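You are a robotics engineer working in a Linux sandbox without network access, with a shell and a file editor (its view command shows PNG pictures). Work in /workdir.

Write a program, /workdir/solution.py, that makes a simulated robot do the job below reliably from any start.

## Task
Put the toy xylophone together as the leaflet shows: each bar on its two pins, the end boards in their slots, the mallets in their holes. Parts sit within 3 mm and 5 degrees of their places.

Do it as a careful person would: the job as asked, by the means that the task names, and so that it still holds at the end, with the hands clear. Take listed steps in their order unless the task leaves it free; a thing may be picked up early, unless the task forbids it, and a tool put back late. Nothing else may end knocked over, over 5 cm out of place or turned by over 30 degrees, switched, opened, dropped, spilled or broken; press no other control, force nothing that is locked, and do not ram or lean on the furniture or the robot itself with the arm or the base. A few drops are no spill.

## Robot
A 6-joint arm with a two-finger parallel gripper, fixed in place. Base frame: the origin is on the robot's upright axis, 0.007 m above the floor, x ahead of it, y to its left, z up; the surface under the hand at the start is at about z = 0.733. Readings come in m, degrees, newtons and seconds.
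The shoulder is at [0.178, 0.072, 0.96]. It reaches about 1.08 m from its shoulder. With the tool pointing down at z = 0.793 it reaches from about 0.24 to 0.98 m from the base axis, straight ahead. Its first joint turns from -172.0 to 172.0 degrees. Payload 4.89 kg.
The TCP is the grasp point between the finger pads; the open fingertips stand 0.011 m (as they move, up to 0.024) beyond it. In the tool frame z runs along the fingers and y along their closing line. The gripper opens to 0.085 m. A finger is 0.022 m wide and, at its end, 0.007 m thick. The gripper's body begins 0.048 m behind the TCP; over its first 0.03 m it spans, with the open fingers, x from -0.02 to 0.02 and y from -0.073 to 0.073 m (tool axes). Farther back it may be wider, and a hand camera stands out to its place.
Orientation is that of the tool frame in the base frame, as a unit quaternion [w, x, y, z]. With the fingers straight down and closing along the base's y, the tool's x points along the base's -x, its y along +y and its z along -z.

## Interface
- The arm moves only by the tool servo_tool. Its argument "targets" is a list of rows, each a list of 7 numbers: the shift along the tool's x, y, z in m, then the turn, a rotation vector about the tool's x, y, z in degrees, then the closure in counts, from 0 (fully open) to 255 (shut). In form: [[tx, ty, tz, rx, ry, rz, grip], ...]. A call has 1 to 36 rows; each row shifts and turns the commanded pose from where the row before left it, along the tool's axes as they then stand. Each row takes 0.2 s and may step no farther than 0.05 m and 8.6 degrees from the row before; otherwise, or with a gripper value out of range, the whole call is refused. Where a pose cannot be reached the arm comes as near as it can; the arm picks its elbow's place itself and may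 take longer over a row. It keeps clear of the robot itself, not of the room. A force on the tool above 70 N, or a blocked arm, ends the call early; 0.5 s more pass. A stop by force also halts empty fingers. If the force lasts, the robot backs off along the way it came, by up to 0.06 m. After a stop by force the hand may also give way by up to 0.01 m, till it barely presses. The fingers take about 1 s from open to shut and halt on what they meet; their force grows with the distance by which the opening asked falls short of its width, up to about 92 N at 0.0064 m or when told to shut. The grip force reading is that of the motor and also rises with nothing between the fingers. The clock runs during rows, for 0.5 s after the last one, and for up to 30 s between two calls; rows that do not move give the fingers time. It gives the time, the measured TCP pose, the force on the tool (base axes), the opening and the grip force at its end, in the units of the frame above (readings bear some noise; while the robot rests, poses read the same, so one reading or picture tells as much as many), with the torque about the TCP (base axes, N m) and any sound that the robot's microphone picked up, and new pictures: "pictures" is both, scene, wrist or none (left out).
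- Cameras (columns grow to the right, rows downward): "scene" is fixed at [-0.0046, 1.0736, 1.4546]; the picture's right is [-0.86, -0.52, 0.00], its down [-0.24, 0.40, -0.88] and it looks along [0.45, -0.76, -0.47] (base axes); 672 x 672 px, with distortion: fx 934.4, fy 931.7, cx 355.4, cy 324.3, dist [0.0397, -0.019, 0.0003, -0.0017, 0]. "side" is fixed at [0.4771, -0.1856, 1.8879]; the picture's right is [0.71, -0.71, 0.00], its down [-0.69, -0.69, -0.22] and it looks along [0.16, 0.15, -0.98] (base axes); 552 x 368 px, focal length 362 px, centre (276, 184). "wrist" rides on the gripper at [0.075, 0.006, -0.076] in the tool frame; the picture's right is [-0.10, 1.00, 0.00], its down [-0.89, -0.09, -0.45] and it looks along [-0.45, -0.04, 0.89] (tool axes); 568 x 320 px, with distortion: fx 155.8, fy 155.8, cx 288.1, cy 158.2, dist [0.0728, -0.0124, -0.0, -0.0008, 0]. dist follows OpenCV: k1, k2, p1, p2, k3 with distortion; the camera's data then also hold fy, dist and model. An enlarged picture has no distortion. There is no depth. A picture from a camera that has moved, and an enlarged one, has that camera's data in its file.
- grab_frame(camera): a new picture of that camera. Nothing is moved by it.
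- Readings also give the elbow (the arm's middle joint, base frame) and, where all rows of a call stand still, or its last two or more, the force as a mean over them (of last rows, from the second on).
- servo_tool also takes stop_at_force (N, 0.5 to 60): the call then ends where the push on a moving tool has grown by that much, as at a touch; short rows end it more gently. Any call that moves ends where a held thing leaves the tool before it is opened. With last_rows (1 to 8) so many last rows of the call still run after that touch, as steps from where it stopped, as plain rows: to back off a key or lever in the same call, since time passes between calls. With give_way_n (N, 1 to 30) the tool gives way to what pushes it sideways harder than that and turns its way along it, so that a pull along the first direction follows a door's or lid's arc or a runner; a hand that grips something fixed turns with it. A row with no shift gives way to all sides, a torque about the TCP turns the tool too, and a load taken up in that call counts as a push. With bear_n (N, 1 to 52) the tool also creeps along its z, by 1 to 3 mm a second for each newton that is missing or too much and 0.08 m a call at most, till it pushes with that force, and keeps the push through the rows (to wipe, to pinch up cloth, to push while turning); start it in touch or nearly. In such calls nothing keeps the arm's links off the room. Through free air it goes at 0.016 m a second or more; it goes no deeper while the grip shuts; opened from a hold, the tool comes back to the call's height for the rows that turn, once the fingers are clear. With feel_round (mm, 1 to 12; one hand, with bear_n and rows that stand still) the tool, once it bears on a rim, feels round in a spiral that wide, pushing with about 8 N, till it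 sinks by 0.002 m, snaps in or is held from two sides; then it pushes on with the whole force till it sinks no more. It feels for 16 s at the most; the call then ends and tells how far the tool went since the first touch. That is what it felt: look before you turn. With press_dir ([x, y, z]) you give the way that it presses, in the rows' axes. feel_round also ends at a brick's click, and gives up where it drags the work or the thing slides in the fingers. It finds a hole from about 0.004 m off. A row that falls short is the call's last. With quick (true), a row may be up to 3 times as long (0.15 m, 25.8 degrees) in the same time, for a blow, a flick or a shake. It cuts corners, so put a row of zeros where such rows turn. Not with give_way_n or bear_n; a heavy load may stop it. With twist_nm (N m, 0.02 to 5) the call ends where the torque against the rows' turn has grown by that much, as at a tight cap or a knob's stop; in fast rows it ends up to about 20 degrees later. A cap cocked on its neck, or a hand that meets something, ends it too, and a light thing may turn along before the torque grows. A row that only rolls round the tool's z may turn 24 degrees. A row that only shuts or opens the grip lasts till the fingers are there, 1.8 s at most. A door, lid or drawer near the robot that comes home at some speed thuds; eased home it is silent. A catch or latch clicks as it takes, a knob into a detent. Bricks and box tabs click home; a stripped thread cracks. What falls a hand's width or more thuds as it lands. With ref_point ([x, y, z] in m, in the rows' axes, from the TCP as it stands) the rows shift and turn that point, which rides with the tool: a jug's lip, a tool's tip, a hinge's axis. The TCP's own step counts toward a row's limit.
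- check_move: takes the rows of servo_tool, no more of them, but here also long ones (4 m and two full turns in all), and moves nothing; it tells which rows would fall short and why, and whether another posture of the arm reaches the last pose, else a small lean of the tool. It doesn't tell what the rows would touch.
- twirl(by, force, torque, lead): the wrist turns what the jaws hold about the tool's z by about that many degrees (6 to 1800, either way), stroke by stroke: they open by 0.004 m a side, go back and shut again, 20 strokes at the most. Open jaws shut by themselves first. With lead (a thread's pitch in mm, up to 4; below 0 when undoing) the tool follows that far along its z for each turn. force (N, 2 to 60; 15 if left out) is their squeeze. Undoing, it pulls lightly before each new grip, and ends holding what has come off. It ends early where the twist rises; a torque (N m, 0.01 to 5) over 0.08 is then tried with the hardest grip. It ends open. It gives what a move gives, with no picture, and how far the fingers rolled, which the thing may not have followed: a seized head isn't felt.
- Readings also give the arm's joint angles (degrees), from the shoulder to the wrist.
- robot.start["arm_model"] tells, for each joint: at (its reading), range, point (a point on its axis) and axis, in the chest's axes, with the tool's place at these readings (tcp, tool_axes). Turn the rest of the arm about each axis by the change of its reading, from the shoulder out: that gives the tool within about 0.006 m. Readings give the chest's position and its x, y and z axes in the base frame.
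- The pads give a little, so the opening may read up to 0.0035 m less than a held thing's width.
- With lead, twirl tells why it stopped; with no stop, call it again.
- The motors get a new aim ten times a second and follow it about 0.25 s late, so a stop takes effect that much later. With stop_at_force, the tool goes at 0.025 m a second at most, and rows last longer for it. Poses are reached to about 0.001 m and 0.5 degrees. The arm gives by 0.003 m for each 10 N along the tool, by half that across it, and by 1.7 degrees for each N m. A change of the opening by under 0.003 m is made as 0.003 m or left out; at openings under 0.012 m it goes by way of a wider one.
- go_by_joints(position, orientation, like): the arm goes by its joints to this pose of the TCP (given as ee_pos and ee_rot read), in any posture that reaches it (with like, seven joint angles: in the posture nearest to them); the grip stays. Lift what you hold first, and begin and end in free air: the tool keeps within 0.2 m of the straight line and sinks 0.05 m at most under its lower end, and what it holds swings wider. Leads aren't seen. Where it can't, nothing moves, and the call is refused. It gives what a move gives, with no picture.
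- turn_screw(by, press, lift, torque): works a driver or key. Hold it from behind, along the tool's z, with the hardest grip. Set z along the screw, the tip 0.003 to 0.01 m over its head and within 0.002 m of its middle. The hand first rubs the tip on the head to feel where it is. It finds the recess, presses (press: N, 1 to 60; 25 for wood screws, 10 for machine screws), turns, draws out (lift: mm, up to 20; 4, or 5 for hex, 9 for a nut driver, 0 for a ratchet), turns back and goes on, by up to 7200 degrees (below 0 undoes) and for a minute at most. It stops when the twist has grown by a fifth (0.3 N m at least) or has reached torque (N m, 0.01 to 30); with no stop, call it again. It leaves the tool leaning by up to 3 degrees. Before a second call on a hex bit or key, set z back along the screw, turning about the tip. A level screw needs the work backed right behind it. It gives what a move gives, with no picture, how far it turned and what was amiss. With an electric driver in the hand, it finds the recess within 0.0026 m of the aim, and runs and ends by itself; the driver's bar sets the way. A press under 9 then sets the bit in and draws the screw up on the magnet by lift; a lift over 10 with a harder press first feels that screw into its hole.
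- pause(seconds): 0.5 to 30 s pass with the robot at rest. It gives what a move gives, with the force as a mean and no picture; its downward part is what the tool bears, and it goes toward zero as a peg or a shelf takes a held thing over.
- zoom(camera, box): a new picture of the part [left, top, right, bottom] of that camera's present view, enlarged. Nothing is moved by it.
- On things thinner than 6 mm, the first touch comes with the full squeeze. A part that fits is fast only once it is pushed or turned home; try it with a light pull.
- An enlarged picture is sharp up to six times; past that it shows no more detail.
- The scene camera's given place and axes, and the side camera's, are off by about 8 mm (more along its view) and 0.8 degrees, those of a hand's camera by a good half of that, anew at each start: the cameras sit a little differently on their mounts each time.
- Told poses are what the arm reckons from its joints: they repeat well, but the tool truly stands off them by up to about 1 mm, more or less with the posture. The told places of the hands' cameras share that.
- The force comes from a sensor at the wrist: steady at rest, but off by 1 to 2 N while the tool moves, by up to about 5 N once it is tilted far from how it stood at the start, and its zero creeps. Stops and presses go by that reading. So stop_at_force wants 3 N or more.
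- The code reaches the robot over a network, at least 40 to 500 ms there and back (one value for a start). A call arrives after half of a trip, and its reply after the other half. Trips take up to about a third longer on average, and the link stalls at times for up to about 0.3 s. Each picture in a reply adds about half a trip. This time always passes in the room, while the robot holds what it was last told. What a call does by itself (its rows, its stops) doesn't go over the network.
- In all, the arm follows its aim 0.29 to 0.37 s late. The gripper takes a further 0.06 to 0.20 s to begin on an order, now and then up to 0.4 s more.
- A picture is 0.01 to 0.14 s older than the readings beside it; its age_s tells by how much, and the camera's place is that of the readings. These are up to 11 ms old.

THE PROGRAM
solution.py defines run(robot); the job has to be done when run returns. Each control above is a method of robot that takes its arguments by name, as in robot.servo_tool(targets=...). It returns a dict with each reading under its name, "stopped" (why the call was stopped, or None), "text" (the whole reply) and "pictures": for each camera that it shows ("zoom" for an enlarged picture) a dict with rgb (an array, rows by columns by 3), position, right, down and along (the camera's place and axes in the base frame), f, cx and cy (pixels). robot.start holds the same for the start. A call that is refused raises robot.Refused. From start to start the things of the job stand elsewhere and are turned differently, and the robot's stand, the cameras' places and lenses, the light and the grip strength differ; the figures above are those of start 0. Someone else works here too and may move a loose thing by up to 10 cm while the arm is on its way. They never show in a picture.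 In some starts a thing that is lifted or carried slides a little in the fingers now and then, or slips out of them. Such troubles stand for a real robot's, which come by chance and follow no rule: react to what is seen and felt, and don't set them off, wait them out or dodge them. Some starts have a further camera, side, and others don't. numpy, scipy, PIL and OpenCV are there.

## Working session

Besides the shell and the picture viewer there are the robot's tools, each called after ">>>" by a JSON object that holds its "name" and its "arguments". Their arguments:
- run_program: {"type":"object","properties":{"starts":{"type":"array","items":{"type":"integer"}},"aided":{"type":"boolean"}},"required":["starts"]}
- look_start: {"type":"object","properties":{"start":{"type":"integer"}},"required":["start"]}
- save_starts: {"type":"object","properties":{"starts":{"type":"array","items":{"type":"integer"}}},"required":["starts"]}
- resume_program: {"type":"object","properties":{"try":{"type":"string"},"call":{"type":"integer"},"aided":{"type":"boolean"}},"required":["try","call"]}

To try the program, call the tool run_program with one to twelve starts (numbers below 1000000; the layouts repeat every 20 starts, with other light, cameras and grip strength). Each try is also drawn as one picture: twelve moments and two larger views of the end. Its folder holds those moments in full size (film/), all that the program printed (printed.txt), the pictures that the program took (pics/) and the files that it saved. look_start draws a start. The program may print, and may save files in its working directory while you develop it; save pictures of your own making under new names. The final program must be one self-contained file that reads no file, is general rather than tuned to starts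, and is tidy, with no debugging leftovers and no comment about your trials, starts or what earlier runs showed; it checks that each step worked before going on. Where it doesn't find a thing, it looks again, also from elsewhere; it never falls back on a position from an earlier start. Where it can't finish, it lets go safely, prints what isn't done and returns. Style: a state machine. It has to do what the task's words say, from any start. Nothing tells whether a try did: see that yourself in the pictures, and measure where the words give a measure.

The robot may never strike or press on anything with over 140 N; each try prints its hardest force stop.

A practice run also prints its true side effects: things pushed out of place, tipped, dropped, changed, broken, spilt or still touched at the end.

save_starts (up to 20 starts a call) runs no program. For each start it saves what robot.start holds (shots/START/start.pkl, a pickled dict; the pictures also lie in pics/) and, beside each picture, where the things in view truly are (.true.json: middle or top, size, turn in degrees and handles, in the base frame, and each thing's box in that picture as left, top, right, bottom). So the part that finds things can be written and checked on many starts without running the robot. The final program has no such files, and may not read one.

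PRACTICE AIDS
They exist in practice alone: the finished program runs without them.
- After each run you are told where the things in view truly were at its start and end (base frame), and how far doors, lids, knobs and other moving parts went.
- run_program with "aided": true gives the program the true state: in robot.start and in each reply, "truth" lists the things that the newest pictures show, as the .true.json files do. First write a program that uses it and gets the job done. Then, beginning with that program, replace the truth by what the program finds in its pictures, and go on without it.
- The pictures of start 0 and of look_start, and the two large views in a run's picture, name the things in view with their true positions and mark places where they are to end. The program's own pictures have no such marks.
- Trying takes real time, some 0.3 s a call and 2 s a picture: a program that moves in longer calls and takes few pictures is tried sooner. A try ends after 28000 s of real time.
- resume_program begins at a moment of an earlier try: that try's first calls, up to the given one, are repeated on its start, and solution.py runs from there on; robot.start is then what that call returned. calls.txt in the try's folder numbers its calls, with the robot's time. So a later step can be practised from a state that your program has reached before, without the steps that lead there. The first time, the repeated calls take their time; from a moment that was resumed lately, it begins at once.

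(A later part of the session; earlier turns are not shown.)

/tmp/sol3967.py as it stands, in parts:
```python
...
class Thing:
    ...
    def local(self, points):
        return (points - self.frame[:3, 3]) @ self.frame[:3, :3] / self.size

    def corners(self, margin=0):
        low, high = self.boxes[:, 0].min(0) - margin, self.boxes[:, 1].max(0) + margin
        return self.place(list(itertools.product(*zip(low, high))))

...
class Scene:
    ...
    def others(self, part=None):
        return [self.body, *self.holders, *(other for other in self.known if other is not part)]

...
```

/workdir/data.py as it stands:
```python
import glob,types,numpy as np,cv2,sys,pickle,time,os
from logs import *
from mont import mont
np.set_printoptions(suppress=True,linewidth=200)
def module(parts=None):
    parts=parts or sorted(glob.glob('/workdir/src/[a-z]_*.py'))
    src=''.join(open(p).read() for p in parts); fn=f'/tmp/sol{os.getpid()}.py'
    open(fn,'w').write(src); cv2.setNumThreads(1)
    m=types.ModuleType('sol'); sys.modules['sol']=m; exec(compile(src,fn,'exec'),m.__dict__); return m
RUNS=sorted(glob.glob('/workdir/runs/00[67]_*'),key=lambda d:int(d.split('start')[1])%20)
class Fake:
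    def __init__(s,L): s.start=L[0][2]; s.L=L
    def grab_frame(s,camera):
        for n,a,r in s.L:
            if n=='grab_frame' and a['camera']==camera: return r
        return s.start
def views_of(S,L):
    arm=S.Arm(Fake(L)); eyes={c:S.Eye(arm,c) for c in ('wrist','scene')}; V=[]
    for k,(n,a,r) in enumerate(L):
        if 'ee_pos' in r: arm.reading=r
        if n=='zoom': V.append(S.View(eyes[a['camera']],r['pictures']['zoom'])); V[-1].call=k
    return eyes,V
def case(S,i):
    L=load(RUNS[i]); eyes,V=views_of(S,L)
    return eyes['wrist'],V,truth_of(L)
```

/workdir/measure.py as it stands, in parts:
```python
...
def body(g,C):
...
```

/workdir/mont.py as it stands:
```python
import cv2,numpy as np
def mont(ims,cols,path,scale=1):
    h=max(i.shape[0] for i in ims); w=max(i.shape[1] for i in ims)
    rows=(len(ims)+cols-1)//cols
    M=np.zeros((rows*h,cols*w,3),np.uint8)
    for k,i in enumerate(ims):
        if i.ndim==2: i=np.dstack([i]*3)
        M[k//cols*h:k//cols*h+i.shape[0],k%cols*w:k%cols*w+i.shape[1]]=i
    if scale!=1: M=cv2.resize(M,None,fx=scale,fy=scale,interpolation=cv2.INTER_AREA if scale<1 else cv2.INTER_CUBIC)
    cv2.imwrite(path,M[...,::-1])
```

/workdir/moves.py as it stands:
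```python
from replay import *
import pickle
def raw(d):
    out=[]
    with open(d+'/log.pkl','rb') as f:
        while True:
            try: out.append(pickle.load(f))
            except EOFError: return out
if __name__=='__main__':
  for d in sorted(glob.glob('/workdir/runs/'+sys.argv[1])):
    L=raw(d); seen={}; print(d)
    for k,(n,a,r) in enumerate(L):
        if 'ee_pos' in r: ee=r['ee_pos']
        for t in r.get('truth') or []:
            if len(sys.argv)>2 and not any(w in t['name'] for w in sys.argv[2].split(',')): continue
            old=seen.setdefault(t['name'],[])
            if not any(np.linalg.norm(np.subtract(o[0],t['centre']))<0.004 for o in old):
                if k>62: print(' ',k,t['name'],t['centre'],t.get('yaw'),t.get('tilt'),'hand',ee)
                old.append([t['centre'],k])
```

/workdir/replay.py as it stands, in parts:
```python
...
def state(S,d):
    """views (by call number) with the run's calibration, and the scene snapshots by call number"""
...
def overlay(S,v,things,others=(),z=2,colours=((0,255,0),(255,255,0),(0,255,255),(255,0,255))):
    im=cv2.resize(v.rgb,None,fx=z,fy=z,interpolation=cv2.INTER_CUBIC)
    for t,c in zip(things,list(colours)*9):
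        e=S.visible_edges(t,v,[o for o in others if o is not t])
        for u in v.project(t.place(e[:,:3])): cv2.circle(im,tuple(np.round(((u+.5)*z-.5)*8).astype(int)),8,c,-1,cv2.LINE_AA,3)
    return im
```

View /workdir/runs/012_start18/film.png

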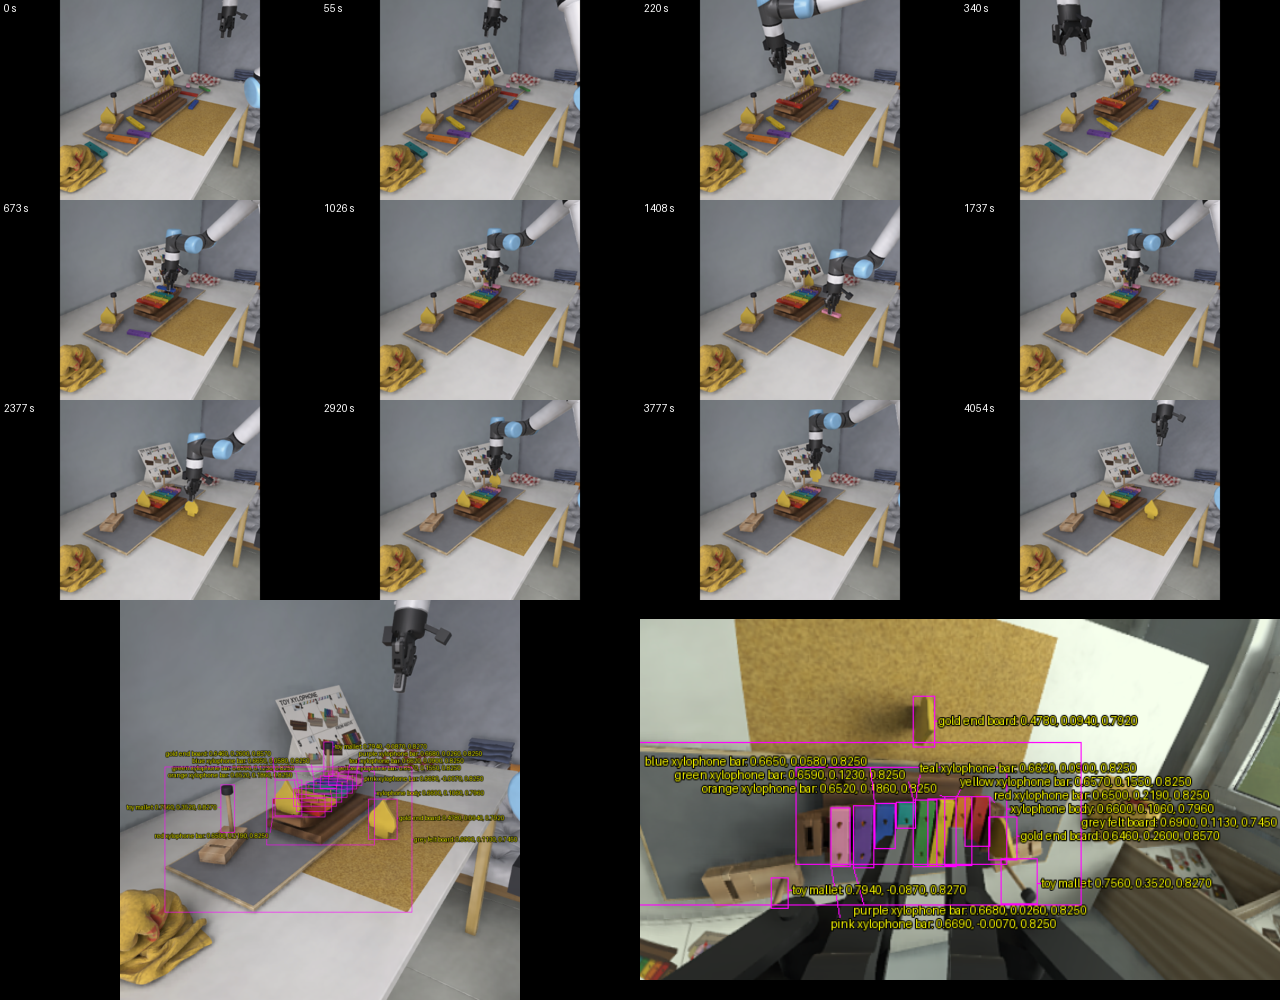

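```bash
cd /workdir && sed -n '1,200p' runs/012_start18/dev.txt | awk '/call 115 /{f=1} f{print; n++} n>48{exit}' | cut -c1-200; echo; head -20 runs/012_start18/dev.txt | cut -c1-200; cat tr.py; cat ov.py
```

```text
== CHOOSE orange bar call 115 t=289 real=402
== INSPECT yellow bar call 115 t=289 real=402
  track yellow bar True [-0.1 -0.3 -0.4] [ 0.5 -0.   0.1] sup 1.00 misfit 177.8 17.8 tilt 0.8
== GRASP yellow bar call 119 t=298 real=410
  grasp c6.5 (40, 0, 0) ang[-11.9  35.   -8.3] op13
== INSPECT yellow bar call 123 t=312 real=423
  track yellow bar False [0. 0. 0.] [0. 0. 0.] sup 0.22 misfit 177.8 17.8 tilt 0.8
== SEARCH yellow bar call 127 t=323 real=432
  body True [ 0.1 -0.3  0. ] [ 0.   0.  -0.1] sup 0.92
  track teal bar True [ 0.1  0.2 -0.8] [-0.1 -0.1 -0.1] sup 0.96 misfit 464.2 5.7 tilt 0.6
  track purple bar True [-0.1  0.1 -0.1] [ 2.2 -0.2 -0. ] sup 0.89 misfit 363.9 15.9 tilt 1.3
  track end board True [ 0.9 -0.2  0.2] [-0.2 -0.8 -0.1] sup 0.94 misfit 182.6 20.5 tilt 0.8
  track mallet True [-0.4 -0.2 -0.4] [ 0.   0.2 -0.8] sup 0.90 misfit 348.0 0.5 tilt 0.5
  find yellow bar 0.96 [604.  292.6 756.9] tilt 1
== INSPECT yellow bar call 137 t=339 real=445
  track yellow bar True [-0.6 -0.1 -0.6] [ 0.1  0.1 -0.1] sup 0.99 misfit 158.2 15.9 tilt 1.1
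== GRASP yellow bar call 141 t=350 real=453
  grasp c3.4 (48, 0, 0) ang[-10.4  -0.2  -0.9] op13
  settle [-0.2  0.3  1.1]
== CARRY yellow bar call 149 t=375 real=471
  release short 15.7 ang [ 5.5 -0.1 -0. ]
== INSERT yellow bar call 151 t=383 real=480
  hold [  3.2  -0.2 -10.8] [  0.3 -14.6  -0.3] ['0.90', '1.00'] open 25.9/25.9
  body True [3.8 2.  0. ] [ 0.   0.  -0.7] sup 0.91
  release None
== PARK yellow bar call 153 t=383 real=483
  TOUCH 4 [0.4 0.9 6.1] [-0.8, 0.7, 2.4] stopped in row 12: the force on the tool changed by as much 
== INSPECT yellow bar call 158 t=404 real=504
  track yellow bar True [-1.9 -0.7  0.8] [-1.  -0.   0.2] sup 0.99 misfit 204.7 4.6 tilt 1.0
== GRASP yellow bar call 164 t=416 real=513
  grasp c0.2 (0, 0, 0) ang[ 0.2 -0.   1. ] op13
  settle [-0.2  0.   0.5]
== CARRY yellow bar call 172 t=439 real=528
  release short 12.8 ang [ 4.8 -0.3 -0. ]
== INSERT yellow bar call 174 t=448 real=536
  hold [ 0.7 -0.4  1.4] [ 0.6 -1.  -0.1] ['0.97', '1.00'] open 25.9/25.9
  body True [-0.2 -0.3  0. ] [ 0.   0.  -0.1] sup 0.90
  release short 14.2 ang [4.7 0.6 0.6]
  settle [-0.1 -0.3  0.3]
== INSPECT yellow bar call 182 t=461 real=548
  body True [ 0.2 -0.   0. ] [ 0.   0.  -0.1] sup 0.95
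  track yellow bar True [-0.4  0.6  0.9] [ 1.6 -0.4 -1.4] sup 0.95 misfit 1.1 1.4 tilt 1.6
== CHOOSE yellow bar call 187 t=469 real=556
== INSPECT green bar call 187 t=469 real=556
  track green bar True [-0.1  0.5 -0. ] [0.2 0.1 0.1] sup 0.99 misfit 430.5 42.2 tilt 11.9
== GRASP green bar call 191 t=479 real=563
  grasp c0.9 (0, 0, 0) ang[-38.2   5.5   7. ] op13
  settle [ 0.4 -0.2  0. ]
== CARRY green bar call 201 t=505 real=581

== SURVEY  call 1 t=0 real=1
  body True [0. 0. 0.] [0. 0. 0.] sup 0.92
  find mallet 0.87 [755.7 352.  825.9] tilt 0
  find mallet 0.87 [793.1 -87.2 825.6] tilt 1
  find end board 0.96 [722.8 419.9 808.8] tilt 0
  find end board 0.90 [ 811.1 -160.8  808.8] tilt 0
  find pink bar 0.95 [ 732.  -288.6  755.5] tilt 12
  find purple bar 0.92 [573.2 374.9 756.2] tilt 1
  find blue bar 0.99 [544.3 -48.2 745.9] tilt 2
  find teal bar 0.86 [641.5 550.8 746.3] tilt 0
  find green bar 0.92 [ 606.1 -297.   755.9] tilt 12
  find yellow bar 0.98 [652.2 322.1 756.5] tilt 0
  find orange bar 0.95 [601.3 447.9 756.4] tilt 0
  find red bar 0.97 [ 654.2 -148.   756.2] tilt 1
  camera True 0.76 [-21.7   4.3  -7.2] [0.1 0.8 0.1]
== CHOOSE  call 61 t=132 real=284
== INSPECT red bar call 61 t=132 real=284
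  track red bar True [0.1 0.  0.1] [ 0.4  0.  -0. ] sup 0.86 misfit 377.7 2.8 tilt 0.8
== GRASP red bar call 65 t=170 real=292
  grasp c0.2 (0, 0, 0) ang[ 8.3  0.1 -0.8] op13
# tr.py RUN name k0 k1 : truth of a thing per call
from moves import *
L=raw(rundir(sys.argv[1]))
for k in range(int(sys.argv[3]),int(sys.argv[4])+1):
    n,a,r=L[k]
    if 'ee_pos' in r: ee=r['ee_pos']; print(k,r['time_s'],ee,'w%.1f'%(r['grip_width']*1e3),r['force'],r['ft_torque'],end=' ')
    else: print(k,n,a.get('camera'),end=' ')
    T=[t for t in r.get('truth') or [] if sys.argv[2] in t['name']]
    if T: t=min(T,key=lambda t:np.linalg.norm(np.subtract(t['centre'],ee)[:2])); print(t['centre'],t.get('yaw'),t.get('tilt'))
    else: print()
# ov.py RUN call[:part] ... overlays of the snapshot after the call
from replay import *
S=module()
L,V,sc=state(S,sys.argv[1]); ims=[]
snaps=[]
with open(rundir(sys.argv[1])+'/snap.pkl','rb') as f:
    while True:
        try: snaps.append(pickle.load(f)['call'])
        except EOFError: break
for a in sys.argv[2:]:
    k,*p=a.split(':'); k=int(k); nxt=min([c for c in snaps if c>k]+[max(snaps)]); s=sc(nxt)
    part=(s.body if p[0]=='b' else s.parts[int(p[0])]) if p else s.part
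    for c in V:
        if k<c<=nxt:
            im=overlay(S,V[c],[part],s.others(part),z=1 if V[c].eye.name=='wrist' else 0.75)
            cv2.putText(im,str(c),(3,14),0,.5,(255,255,255)); ims.append(im)
mont(ims,3,'v/a.png')
```

```bash
cd /workdir && awk '/call 207 /{f=1} f{print; n++} n>30{exit}' runs/012_start19/dev.txt | cut -c1-200; cat logs.py replay.py | head -90
```

```text
== CHOOSE teal bar call 207 t=455 real=573
== INSPECT blue bar call 207 t=455 real=573
  track blue bar True [-0.1  0.2 -0. ] [0.9 0.4 0.1] sup 0.89 misfit 176.5 10.7 tilt 0.2
== GRASP blue bar call 211 t=463 real=580
  grasp c1.3 (-16, 0, 0) ang[ 6.7  0.  -0.1] op13
== INSPECT blue bar call 215 t=476 real=588
  track blue bar False [0. 0. 0.] [0. 0. 0.] sup 0.26 misfit 176.5 10.7 tilt 0.2
== SEARCH blue bar call 219 t=484 real=595
  body True [ 0.1 -0.   0. ] [0.  0.  0.1] sup 0.88
  track purple bar True [ 0.  -2.  -2.1] [ 0.3  0.1 -0.1] sup 0.99 misfit 286.6 51.5 tilt 11.0
  track pink bar True [ 0.1 -0.   0.3] [-1.7  1.1 -0.2] sup 1.00 misfit 193.8 75.6 tilt 4.5
  track end board True [-0.1 -0.2  0.1] [-0.2 -0.3  0. ] sup 0.98 misfit 168.8 7.0 tilt 0.2
  track mallet True [0.1 0.3 0.5] [ 0.2 -0.  -1.4] sup 0.86 misfit 184.2 0.2 tilt 0.2
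  find blue bar 0.91 [ 609.4 -166.3  756.6] tilt 2
== INSPECT blue bar call 229 t=497 real=607
  track blue bar True [-0.1  0.2 -0.5] [-0.9  1.4  0.1] sup 0.89 misfit 150.7 11.3 tilt 0.1
== GRASP blue bar call 233 t=506 real=615
  grasp c1.8 (-24, 0, 0) ang[ 7.5 -0.   0. ] op13
  settle [-0.1  0.3  1.5]
== CARRY blue bar call 240 t=526 real=631
  release short 14.8 ang [-3.8 -0.3  0. ]
== INSERT blue bar call 242 t=533 real=642
  hold [ -2.1   0.2 -10.2] [-0.1 20.1  0. ] ['0.96', '1.00'] open 25.2/25.4
  body True [-2.5  0.2  0. ] [0.  0.  0.1] sup 0.95
  release short 15.4 ang [-3.8 19.7 -1.2]
  settle [0.4 0.1 1.6]
== INSPECT blue bar call 249 t=546 real=660
  body True [0.  0.1 0. ] [0. 0. 0.] sup 0.97
  track blue bar True [ 0.3  0.8 -0.1] [-0.2 -0.1 -0.1] sup 1.00 misfit 0.9 0.1 tilt 0.2
== CHOOSE blue bar call 254 t=553 real=667
== INSPECT purple bar call 254 t=553 real=667
import pickle,glob,cv2,numpy as np,os
def load(d):
    if not os.path.isdir(str(d)): d=sorted(glob.glob(f'/workdir/runs/{int(d):03d}_*'))[0]
    out=[]
    with open(d+'/log.pkl','rb') as f:
        while True:
            try: out.append(pickle.load(f))
            except EOFError: break
    files=sorted((f for f in glob.glob(d+'/pics/*.png') if not os.path.basename(f).startswith('000_')),key=lambda f:int(os.path.basename(f).split('_')[0]))
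    k=0
    for name,a,r in out:
        for c,p in r['pictures'].items():
            if name=='start': p['rgb']=cv2.imdecode(p['rgb'],1)
            else:
                assert c in files[k],(c,files[k]); p['rgb']=cv2.imread(files[k])[...,::-1].copy(); p['file']=files[k]; k+=1
    return out
def truth_of(log):
    T={}
    for n,a,r in log:
        for t in r.get('truth') or []: T[t['name'],tuple(np.round(t['centre'],1)) if 'bar' not in t['name'] else 0]=t
    return list(T.values())
from data import *
class Stop(BaseException): pass
class Replay:
    class Refused(Exception): pass
    def __init__(s,L,upto): s.L=L; s.start=L[0][2]; s._n=0; s.upto=upto
    def __getattr__(s,name):
        def call(**k):
            if s._n>=s.upto or s._n+1>=len(s.L): raise Stop
            s._n+=1; n,a,r=s.L[s._n]; assert n==name,(s._n,n,name); return r
        return call
def rundir(d): return d if os.path.isdir(str(d)) else sorted(glob.glob(f'/workdir/runs/{d}'))[-1]
def state(S,d):
    """views (by call number) with the run's calibration, and the scene snapshots by call number"""
    d=rundir(d); L=load(d); eyes,V=views_of(S,L); snaps={}
    with open(d+'/snap.pkl','rb') as f:
        while True:
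            try: x=pickle.load(f); snaps[x['call']]=x
            except EOFError: break
    last=snaps[max(snaps)]
    for c,m in last['eyes'].items(): eyes[c].correction=m
    def scene(call):
        x=snaps[max(k for k in snaps if k<=call)]
        fm=S.find_mat; S.find_mat=lambda *a:S.Mat(*x['mat']); sc=S.Scene(S.Body(*x['body']),None); S.find_mat=fm
        sc.holders=[S.Holder(h,sc.body.size) for h in x['holders']]
        sc.clutter=S.Thing(x['clutter'][0],1e-3); sc.clutter.boxes=x['clutter'][1]
        for p,(f,k,se) in zip(sc.parts,x['parts']): p.frame,p.known,p.seated=f,k,se
        sc.hold=x['hold']; sc.part=sc.parts[x['part']] if x['part'] is not None else None
        return sc
    return L,{v.call:v for v in V},scene
def overlay(S,v,things,others=(),z=2,colours=((0,255,0),(255,255,0),(0,255,255),(255,0,255))):
    im=cv2.resize(v.rgb,None,fx=z,fy=z,interpolation=cv2.INTER_CUBIC)
    for t,c in zip(things,list(colours)*9):
        e=S.visible_edges(t,v,[o for o in others if o is not t])
        for u in v.project(t.place(e[:,:3])): cv2.circle(im,tuple(np.round(((u+.5)*z-.5)*8).astype(int)),8,c,-1,cv2.LINE_AA,3)
    return im
```

```bash
cd /workdir && cat > t25.py <<'E'
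from replay import *
S=module()
ims=[]
for run,call,k0,k1 in (('012_start18',141,141,153),('012_start19',233,233,243)):
    L,V,sc=state(S,run); s=sc(call); p=s.part
    print(run,p.name,'corners in body frame',np.round(s.body.local(p.corners()))[::2].tolist())
    for k in range(k0,k1+1):
        n,a,r=L[k]
        T=[t for t in r.get('truth') or [] if 'body' in t['name']]
        print(k,n,r.get('ee_pos'),r.get('force'),r.get('stopped'),T and T[0]['centre'])
    for c in V:
        if call-4<c<=call+4: ims.append(overlay(S,V[c],[p,s.body],s.others(p),z=1))
mont(ims,3,'v/a.png')
E
python3 t25.py
```

```text
012_start18 yellow bar corners in body frame [[-167.0, 31.0, 0.0], [-144.0, 24.0, 1.0], [-201.0, -88.0, -1.0], [-178.0, -94.0, -0.0]]
141 zoom None None None [0.656, 0.11, 0.796]
142 servo_tool [0.6359, 0.2289, 0.9593] [-0.1, -1.7, -1.1] None [0.656, 0.11, 0.796]
143 servo_tool [0.5541, 0.3028, 0.947] [-0.1, -1.0, -0.6] None [0.656, 0.11, 0.796]
144 servo_tool [0.5542, 0.3031, 0.8051] [-1.7, -1.5, 1.5] None [0.656, 0.11, 0.796]
145 zoom None None None [0.656, 0.11, 0.796]
146 servo_tool [0.5544, 0.3035, 0.7747] [-1.2, -1.3, 0.3] None [0.656, 0.11, 0.796]
147 servo_tool [0.5541, 0.3018, 0.7744] [-0.7, -0.3, 0.7] None [0.656, 0.11, 0.796]
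148 servo_tool [0.554, 0.3018, 0.7744] [-0.9, -0.3, 0.7] None [0.656, 0.11, 0.796]
149 servo_tool [0.5537, 0.3016, 0.8044] [-1.4, -0.2, -1.3] None [0.656, 0.11, 0.796]
150 servo_tool [0.6002, 0.1537, 0.9491] [-1.2, 0.6, -0.3] None [0.658, 0.106, 0.796]
151 servo_tool [0.6007, 0.1543, 0.8887] [-0.8, -0.6, 5.1] None [0.658, 0.106, 0.796]
152 zoom None None None [0.658, 0.106, 0.796]
153 zoom None None None [0.658, 0.106, 0.796]
012_start19 blue bar corners in body frame [[190.0, -82.0, 0.0], [167.0, -87.0, 0.0], [170.0, 21.0, 0.0], [146.0, 16.0, 0.0]]
233 zoom None None None [0.656, 0.008, 0.795]
234 servo_tool [0.6017, -0.2295, 0.9558] [0.2, -0.1, -0.3] None [0.656, 0.008, 0.795]
235 servo_tool [0.5842, -0.1696, 0.9472] [0.1, 0.1, 0.5] None [0.656, 0.008, 0.795]
236 servo_tool [0.5842, -0.1696, 0.8047] [-0.3, -0.2, 0.6] None [0.656, 0.008, 0.795]
237 zoom None None None [0.656, 0.008, 0.795]
238 servo_tool [0.5842, -0.1697, 0.7744] [-0.6, 0.0, 1.1] None [0.656, 0.008, 0.795]
239 servo_tool [0.5842, -0.1697, 0.7745] [-0.8, 0.0, 1.1] None [0.656, 0.008, 0.795]
240 servo_tool [0.5839, -0.1693, 0.8049] [-0.2, -0.2, -0.1] None [0.656, 0.008, 0.795]
241 servo_tool [0.6275, -0.0372, 0.9491] [0.0, -0.2, 0.0] None [0.656, 0.011, 0.795]
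242 servo_tool [0.628, -0.0371, 0.8876] [0.0, -0.2, 4.6] None [0.656, 0.011, 0.795]
243 zoom None None None [0.656, 0.011, 0.795]
```

View /workdir/v/a.png

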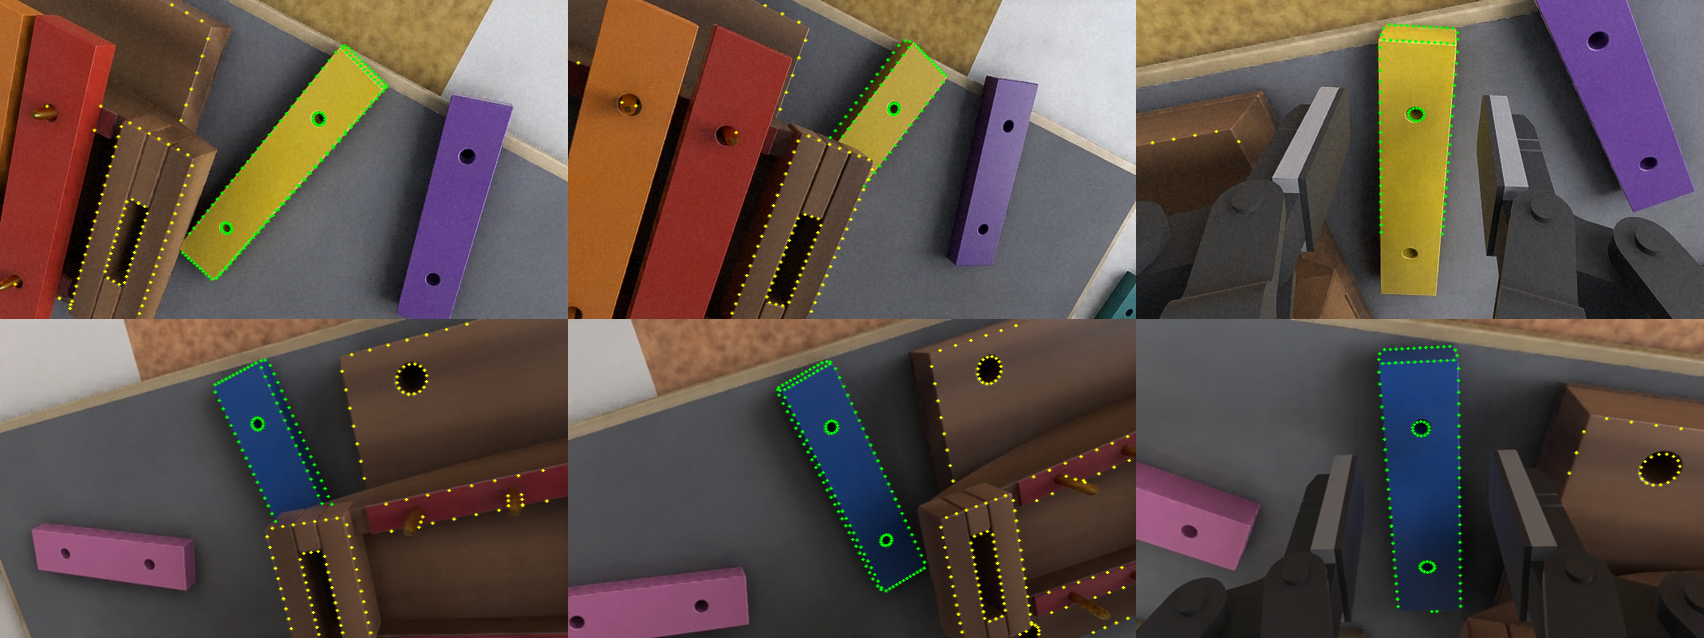

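```bash
cd /workdir && awk '/call 313 /{f=1} f{print; n++} n>42{exit}' runs/012_start18/dev.txt | cut -c1-150; awk '/call 959 /{f=1} f{print; n++} n>30{exit}' runs/012_start18/dev.txt | cut -c1-150; cat ovh.py
```

```text
== CHOOSE purple bar call 313 t=761 real=849
== INSPECT pink bar call 313 t=761 real=849
  track pink bar True [-0.4  0.4 -0.3] [ 2.6  0.  -0. ] sup 1.00 misfit 299.5 64.3 tilt 11.0
== GRASP pink bar call 317 t=771 real=857
  grasp c1.3 (0, 0, 0) ang[-59.8   0.8   7.4] op13
  settle [ 0.1 -0.  -1.3]
== CARRY pink bar call 325 t=795 real=874
  release short 11.1 ang [4.6 4.2 0.3]
== INSERT pink bar call 327 t=804 real=883
  hold [ 2.3 -0.2  4.3] [ 0.1 -0.7  0.1] ['0.79', '0.99'] open 25.9/25.9
  body True [0.2 0.6 0. ] [0.  0.  0.1] sup 0.62
  release short 15.4 ang [4.6 4.8 0.5]
  settle [ 0.2  0.2 -0.9]
  TOUCH 5 [-0.2 -0.1 13.7] [-0.2, 0.2, 0.7] stopped in row 3: the force on the tool changed by as much a
== INSERT pink bar call 332 t=814 real=900
  hold [ 0.7 -0.4  0.1] [ 0.1 -0.1  0.1] ['0.72', '1.00'] open 25.9/25.9
  body True [-0.1  0.1  0. ] [ 0.   0.  -0.1] sup 0.67
  release short 15.5 ang [4.4 4.9 0.6]
  settle [-0.5 -0.1 -0.7]
  TOUCH 5 [ 0.3 -0.  13.4] [-0.4, -0.5, 1.2] stopped in row 3: the force on the tool changed by as much a
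== INSERT pink bar call 338 t=826 real=919
  hold [-1.2  0.1 -0.6] [-0.1 -0.4  0. ] ['0.74', '0.96'] open 25.9/25.9
  body True [-0.1 -0.1  0. ] [0. 0. 0.] sup 0.67
  release short 15.0 ang [4.4 5.3 0.5]
  settle [ 0.3 -0.3 -0.4]
  TOUCH 5 [-0.6  0.5 13.4] [-0.7, -0.7, 1.0] stopped in row 3: the force on the tool changed by as much a
== INSERT pink bar call 344 t=839 real=939
  hold [0.8 0.  0.7] [ 0.1 -0.  -0. ] ['0.65', '0.99'] open 25.9/25.9
  body True [0.1 0.1 0. ] [ 0.  0. -0.] sup 0.67
  release short 15.7 ang [4.4 5.3 0.6]
  TOUCH 6 [ 0.4 -0.6  1. ] [-0.7, -0.7, -0.3] stopped in row 6: the force on the tool changed by as much a
== INSERT pink bar call 348 t=848 real=953
  hold [ 0.5 -0.2 -0.1] [ 0.1 -0.2 -0.1] ['0.80', '0.99'] open 25.9/25.9
  body True [-0.1  0.   0. ] [ 0.  0. -0.] sup 0.68
  release short 15.5 ang [4.5 5.5 0.7]
  settle [-0.2  0.1 -0.8]
  TOUCH 5 [ 0.1 -0.1 13.3] [0.2, -0.3, 1.2] stopped in row 3: the force on the tool changed by as much a
== INSERT pink bar call 353 t=858 real=969
  hold [ 0.4 -0.2  0.2] [ 0.  -0.2 -0.2] ['0.80', '1.00'] open 25.9/25.9
  body True [ 0. -0.  0.] [ 0.  0. -0.] sup 0.65
  release short 15.7 ang [4.6 5.7 0.8]
  settle [-0.2 -0.1 -0.8]
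  TOUCH 5 [ 0.2  0.1 13. ] [-0.4, -0.8, 0.7] stopped in row 4: the force on the tool changed by as much a
== CHOOSE end board call 959 t=2241 real=2631
== INSPECT end board call 959 t=2241 real=2631
  track end board True [ 0.3 -0.6  0. ] [-0.4  0.1  0.3] sup 0.96 misfit 183.2 8.2 tilt 0.3
== GRASP end board call 963 t=2251 real=2639
  grasp c0.5 (0, 0, 72) ang[13.7  0.  -0.1] op13
  settle [-0.2 -0.1 -0.5]
== CARRY end board call 971 t=2271 real=2654
  release short 0.0 ang [ 5.6 -0.  -0. ]
== INSERT end board call 973 t=2279 real=2662
  hold [-3.7  0.3  4.3] [-0.5  1.5  0.1] ['0.92', '0.98'] open 8.6/8.6
  body True [-0.7 -1.5  0. ] [ 0.   0.  -0.4] sup 0.64
  release short 0.0 ang [5.  1.4 0.7]
  settle [-0.2  0.5 -0.8]
  TOUCH 5 [-0.3 -0.3 32. ] [-1.3, -1.0, 0.7] stopped in row 3: the force on the tool changed by as much a
== INSERT end board call 979 t=2289 real=2675
  hold [-0.3 -0.1 -0. ] [0.2 0.  0.3] ['0.90', '1.00'] open 8.6/8.6
  body True [ 0.7 -0.1  0. ] [0.  0.  0.2] sup 0.63
  release short 0.0 ang [4.9 1.4 0.5]
  settle [ 0.1 -0.3 -1. ]
  TOUCH 5 [ 0.4  0.2 32.2] [-0.8, -0.3, 0.4] stopped in row 3: the force on the tool changed by as much a
== INSERT end board call 984 t=2296 real=2686
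  hold [0.2 0.1 0. ] [-0.2 -0.3  0.1] ['0.91', '0.99'] open 8.6/8.6
  body True [-0.2 -0.   0. ] [0. 0. 0.] sup 0.61
  release short 0.0 ang [4.9 1.1 0.6]
  settle [-0.3 -0.1 -0.7]
  TOUCH 5 [ 0.1  0.3 32. ] [-1.7, -0.9, 0.0] stopped in row 3: the force on the tool changed by as much a
== INSERT end board call 989 t=2303 real=2696
  hold [ 0.1 -0.  -0.3] [0.1 0.1 0.1] ['0.93', '0.99'] open 8.6/8.6
  body True [0.3 0.2 0. ] [ 0.  0. -0.] sup 0.65
  release short 0.0 ang [4.8 1.2 0.5]
  settle [-0.3 -0.1 -0.3]
# ovh.py RUN call ... : overlays of held part (refit) and body in INSERT views
from replay import *
S=module(); L,V,sc=state(S,sys.argv[1]); ims=[]
for k0 in map(int,sys.argv[2:]):
    s=sc(k0); vs=[V[k0+1],V[k0+2]]; hand=vs[0].fingers.frame
    A=S.Assembly.__new__(S.Assembly); A.part=s.part; A.scene=s; A.hold=s.hold; A.width=L[k0][2].get('grip_width',.024); A.arm=types.SimpleNamespace(hand=hand)
    A.measure_hold(vs); p=s.part
    for v in vs:
        b=S.fit(s.body,[v],(2,1,.6),s.known+s.holders,shift=(5,5,0),yaw=2); print(k0,v.eye.name,'body',(b.frame-s.body.frame)[:3,3].round(4)*1e3,round(b.support,2),'part',round(S.support(p,[v],s.others(p)),2))
        ims.append(overlay(S,v,[p,s.body],s.others(),z=1.6 if v.eye.name=='wrist' else .9))
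mont(ims,2,'v/a.png')
```

```bash
cd /workdir && python3 ovh.py 012_start18 327 979
```

```text
327 wrist body [-0.1 -0.3  0. ] 0.81 part 0.79
327 scene body [ 0.8 -0.4  0. ] 0.49 part 0.99
979 wrist body [-0.1 -0.7  0. ] 0.73 part 0.9
979 scene body [ 2.3 -2.6  0. ] 0.66 part 1.0
```

View /workdir/v/a.png

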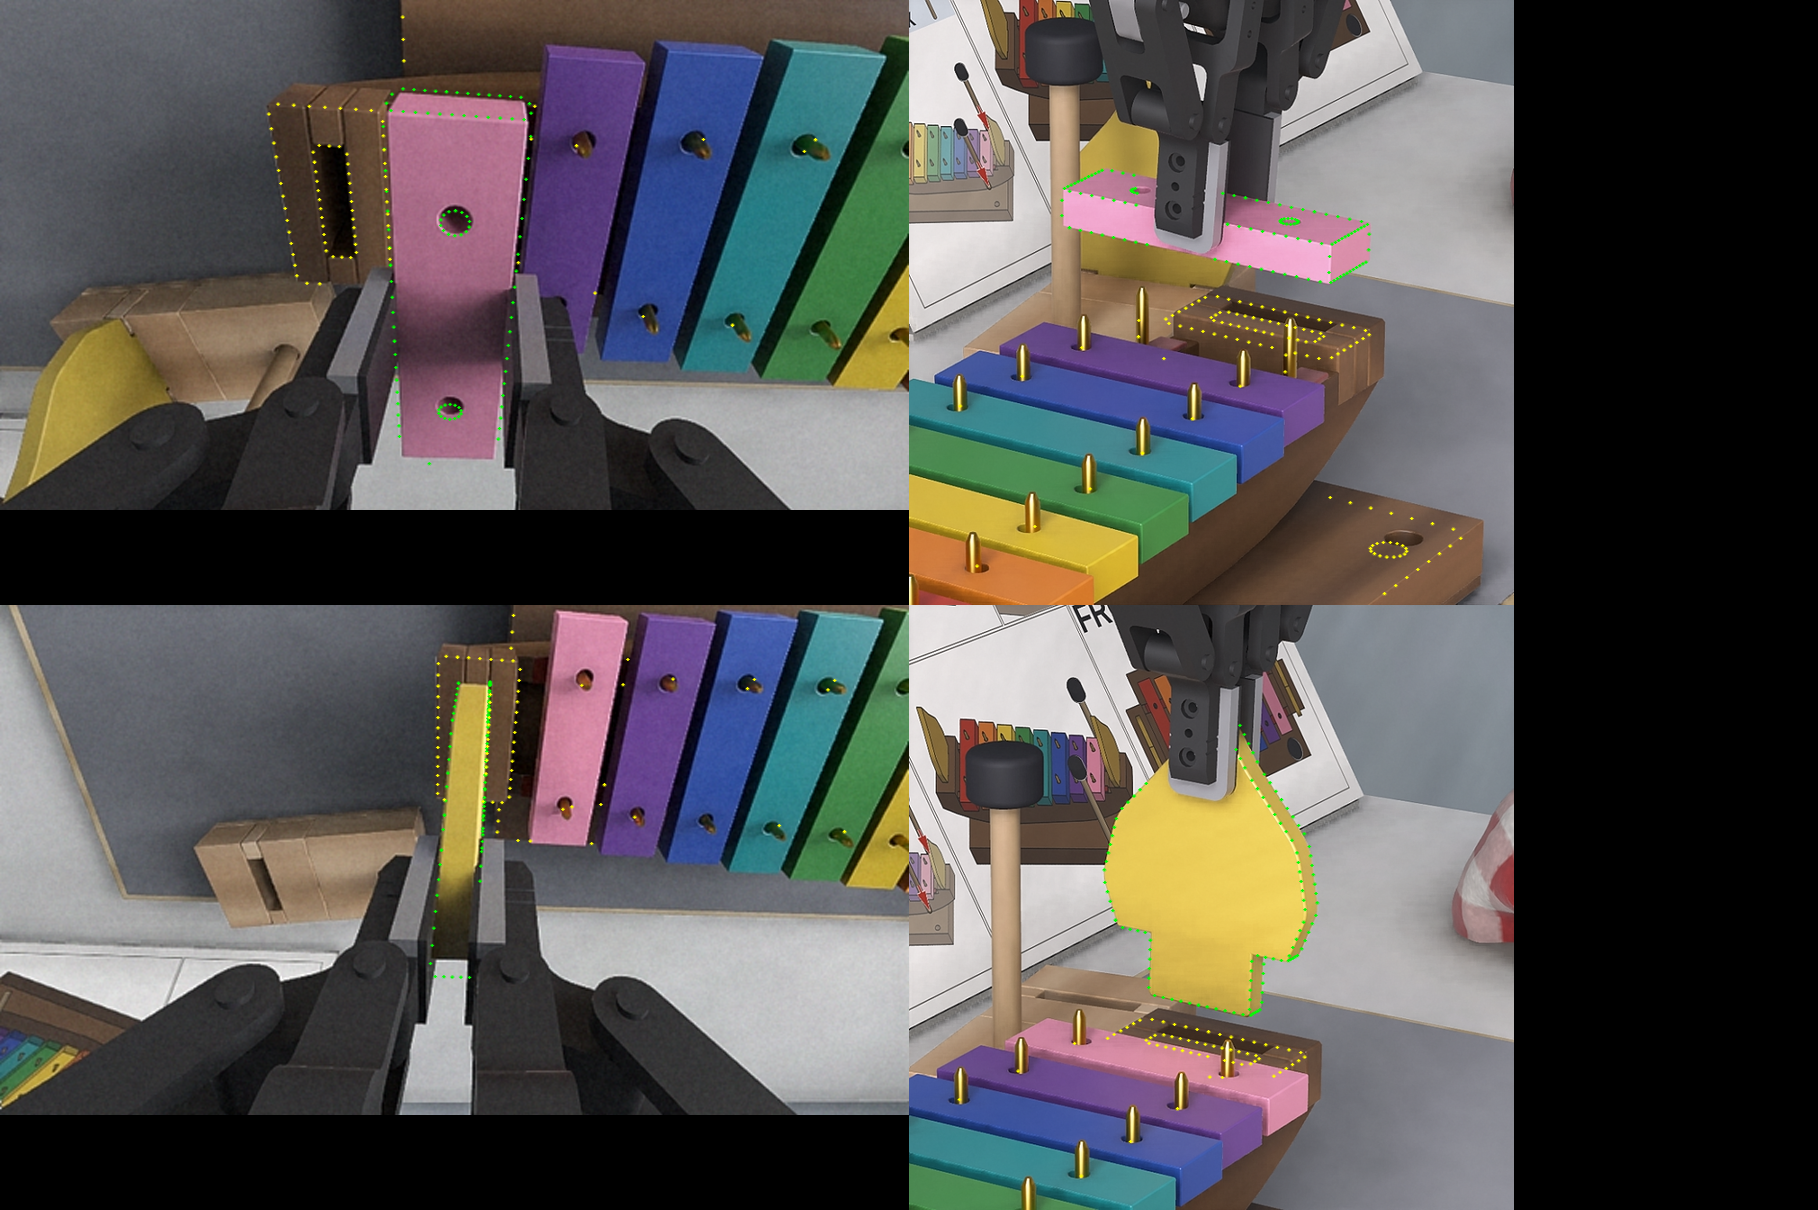

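```bash
cd /workdir && grep -H "  camera" runs/*/dev.txt | sed 's/dev.txt://' | cut -c6-; cat data.py; cat par.sh; du -sh runs; df -h /workdir | tail -1
```

```text
008_start1/  camera True 0.89 [ 9.7 -3.8 -1.2] [ 0.2 -0.2  0.7]
008_start2/  camera True 0.88 [  1.8  -2.9 -13.5] [-1.  -0.5 -1.2]
009_start0/  camera True 0.89 [-2.4 -0.4 -7.2] [ 0.  -0.3 -0.2]
009_start1/  camera True 0.90 [ 9.2 -4.4 -0.8] [ 0.2 -0.2  0.7]
009_start2/  camera True 0.89 [  2.   -3.1 -14. ] [-1.  -0.5 -1.2]
009_start3/  camera True 0.97 [ 3.9 15.4 -4.1] [0.4 0.8 1.3]
010_start10/  camera True 0.96 [  3.5  -8.7 -10.6] [ 0.1 -0.7  0. ]
010_start11/  camera True 0.89 [-0.1 -8.7 15.1] [0.8 0.2 0.8]
010_start4/  camera True 0.85 [-6.3 -7.7 16. ] [-0.6  0.7  0.7]
010_start5/  camera True 0.96 [4.4 3.4 4.7] [-0.2 -0.5 -0.5]
010_start6/  camera True 0.82 [ 2.4 -2.7  9.4] [-0.4  1.1  0.5]
010_start7/  camera True 0.92 [3.6 6.4 3.7] [0.3 0.1 0.2]
010_start8/  camera True 0.88 [-11.    4.1  -8.8] [-0.4  0.5  0.4]
010_start9/  camera True 0.12 [-2.4  2.3 -4.5] [-0.3  1.  -0.2]
011_start4/  camera True 0.85 [-6.5 -7.7 15.6] [-0.5  0.7  0.7]
011_start8/  camera True 0.88 [-11.1   4.   -9.2] [-0.4  0.5  0.4]
012_start12/  camera True 0.91 [ 6.9 -0.8  8.4] [-0.1 -0.   0.3]
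012_start13/  camera True 0.94 [ 4.1 -3.4 -1.1] [ 0.7 -1.1  0.6]
012_start14/  camera True 0.96 [ 5.6  0.7 16.9] [0.3 0.3 0.6]
012_start15/  camera True 0.91 [ 9.9 -3.8 -3.8] [ 0.8  1.  -0.1]
012_start16/  camera True 0.98 [ 2.4 -3.7  6.1] [0.4 0.6 0.5]
012_start17/  camera True 1.00 [-2.8 -5.  21.5] [ 0.2 -0.8 -0. ]
012_start18/  camera True 0.76 [-21.7   4.3  -7.2] [0.1 0.8 0.1]
012_start19/  camera True 0.93 [ 1.3 -6.7 -2.5] [ 0.7 -0.9  0.8]
import glob,types,numpy as np,cv2,sys,pickle,time,os
from logs import *
from mont import mont
np.set_printoptions(suppress=True,linewidth=200)
def module(parts=None):
    parts=parts or sorted(glob.glob('/workdir/src/[a-z]_*.py'))
    src=''.join(open(p).read() for p in parts); fn=f'/tmp/sol{os.getpid()}.py'
    open(fn,'w').write(src); cv2.setNumThreads(1)
    m=types.ModuleType('sol'); sys.modules['sol']=m; exec(compile(src,fn,'exec'),m.__dict__); return m
RUNS=sorted(glob.glob('/workdir/runs/00[67]_*'),key=lambda d:int(d.split('start')[1])%20)
class Fake:
    def __init__(s,L): s.start=L[0][2]; s.L=L
    def grab_frame(s,camera):
        for n,a,r in s.L:
            if n=='grab_frame' and a['camera']==camera: return r
        return s.start
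def views_of(S,L):
    arm=S.Arm(Fake(L)); eyes={c:S.Eye(arm,c) for c in ('wrist','scene')}; V=[]
    for k,(n,a,r) in enumerate(L):
        if 'ee_pos' in r: arm.reading=r
        if n=='zoom': V.append(S.View(eyes[a['camera']],r['pictures']['zoom'])); V[-1].call=k
    return eyes,V
def case(S,i):
    L=load(RUNS[i]); eyes,V=views_of(S,L)
    return eyes['wrist'],V,truth_of(L)
export OMP_NUM_THREADS=1 OPENBLAS_NUM_THREADS=1; python3 $1 0 > /tmp/o0 & python3 $1 1 > /tmp/o1; wait; sort -s -n -k1,1 /tmp/o0 /tmp/o1
2.0G	runs
/dev/vda        252G  3.5G   78G   5% /
```

```bash
cd /workdir && cat > t26.py <<'E'
from replay import *
S=module()
ims=[]
for run in ('012_start18','010_start9','010_start6'):
    L,V,sc=state(S,run); s=sc(61)
    v=[v for v in V.values() if v.eye.name=='scene'][0]
    print(run,v.call,v.rgb.shape,v.focal)
    ims.append(overlay(S,v,[s.body]+s.known+s.holders,s.others(),z=1))
mont(ims,3,'v/a.png')
E
python3 t26.py
```

```text
012_start18 61 (672, 672, 3) 1640.3
010_start9 61 (672, 672, 3) 2390.8
010_start6 61 (672, 672, 3) 1735.0
```

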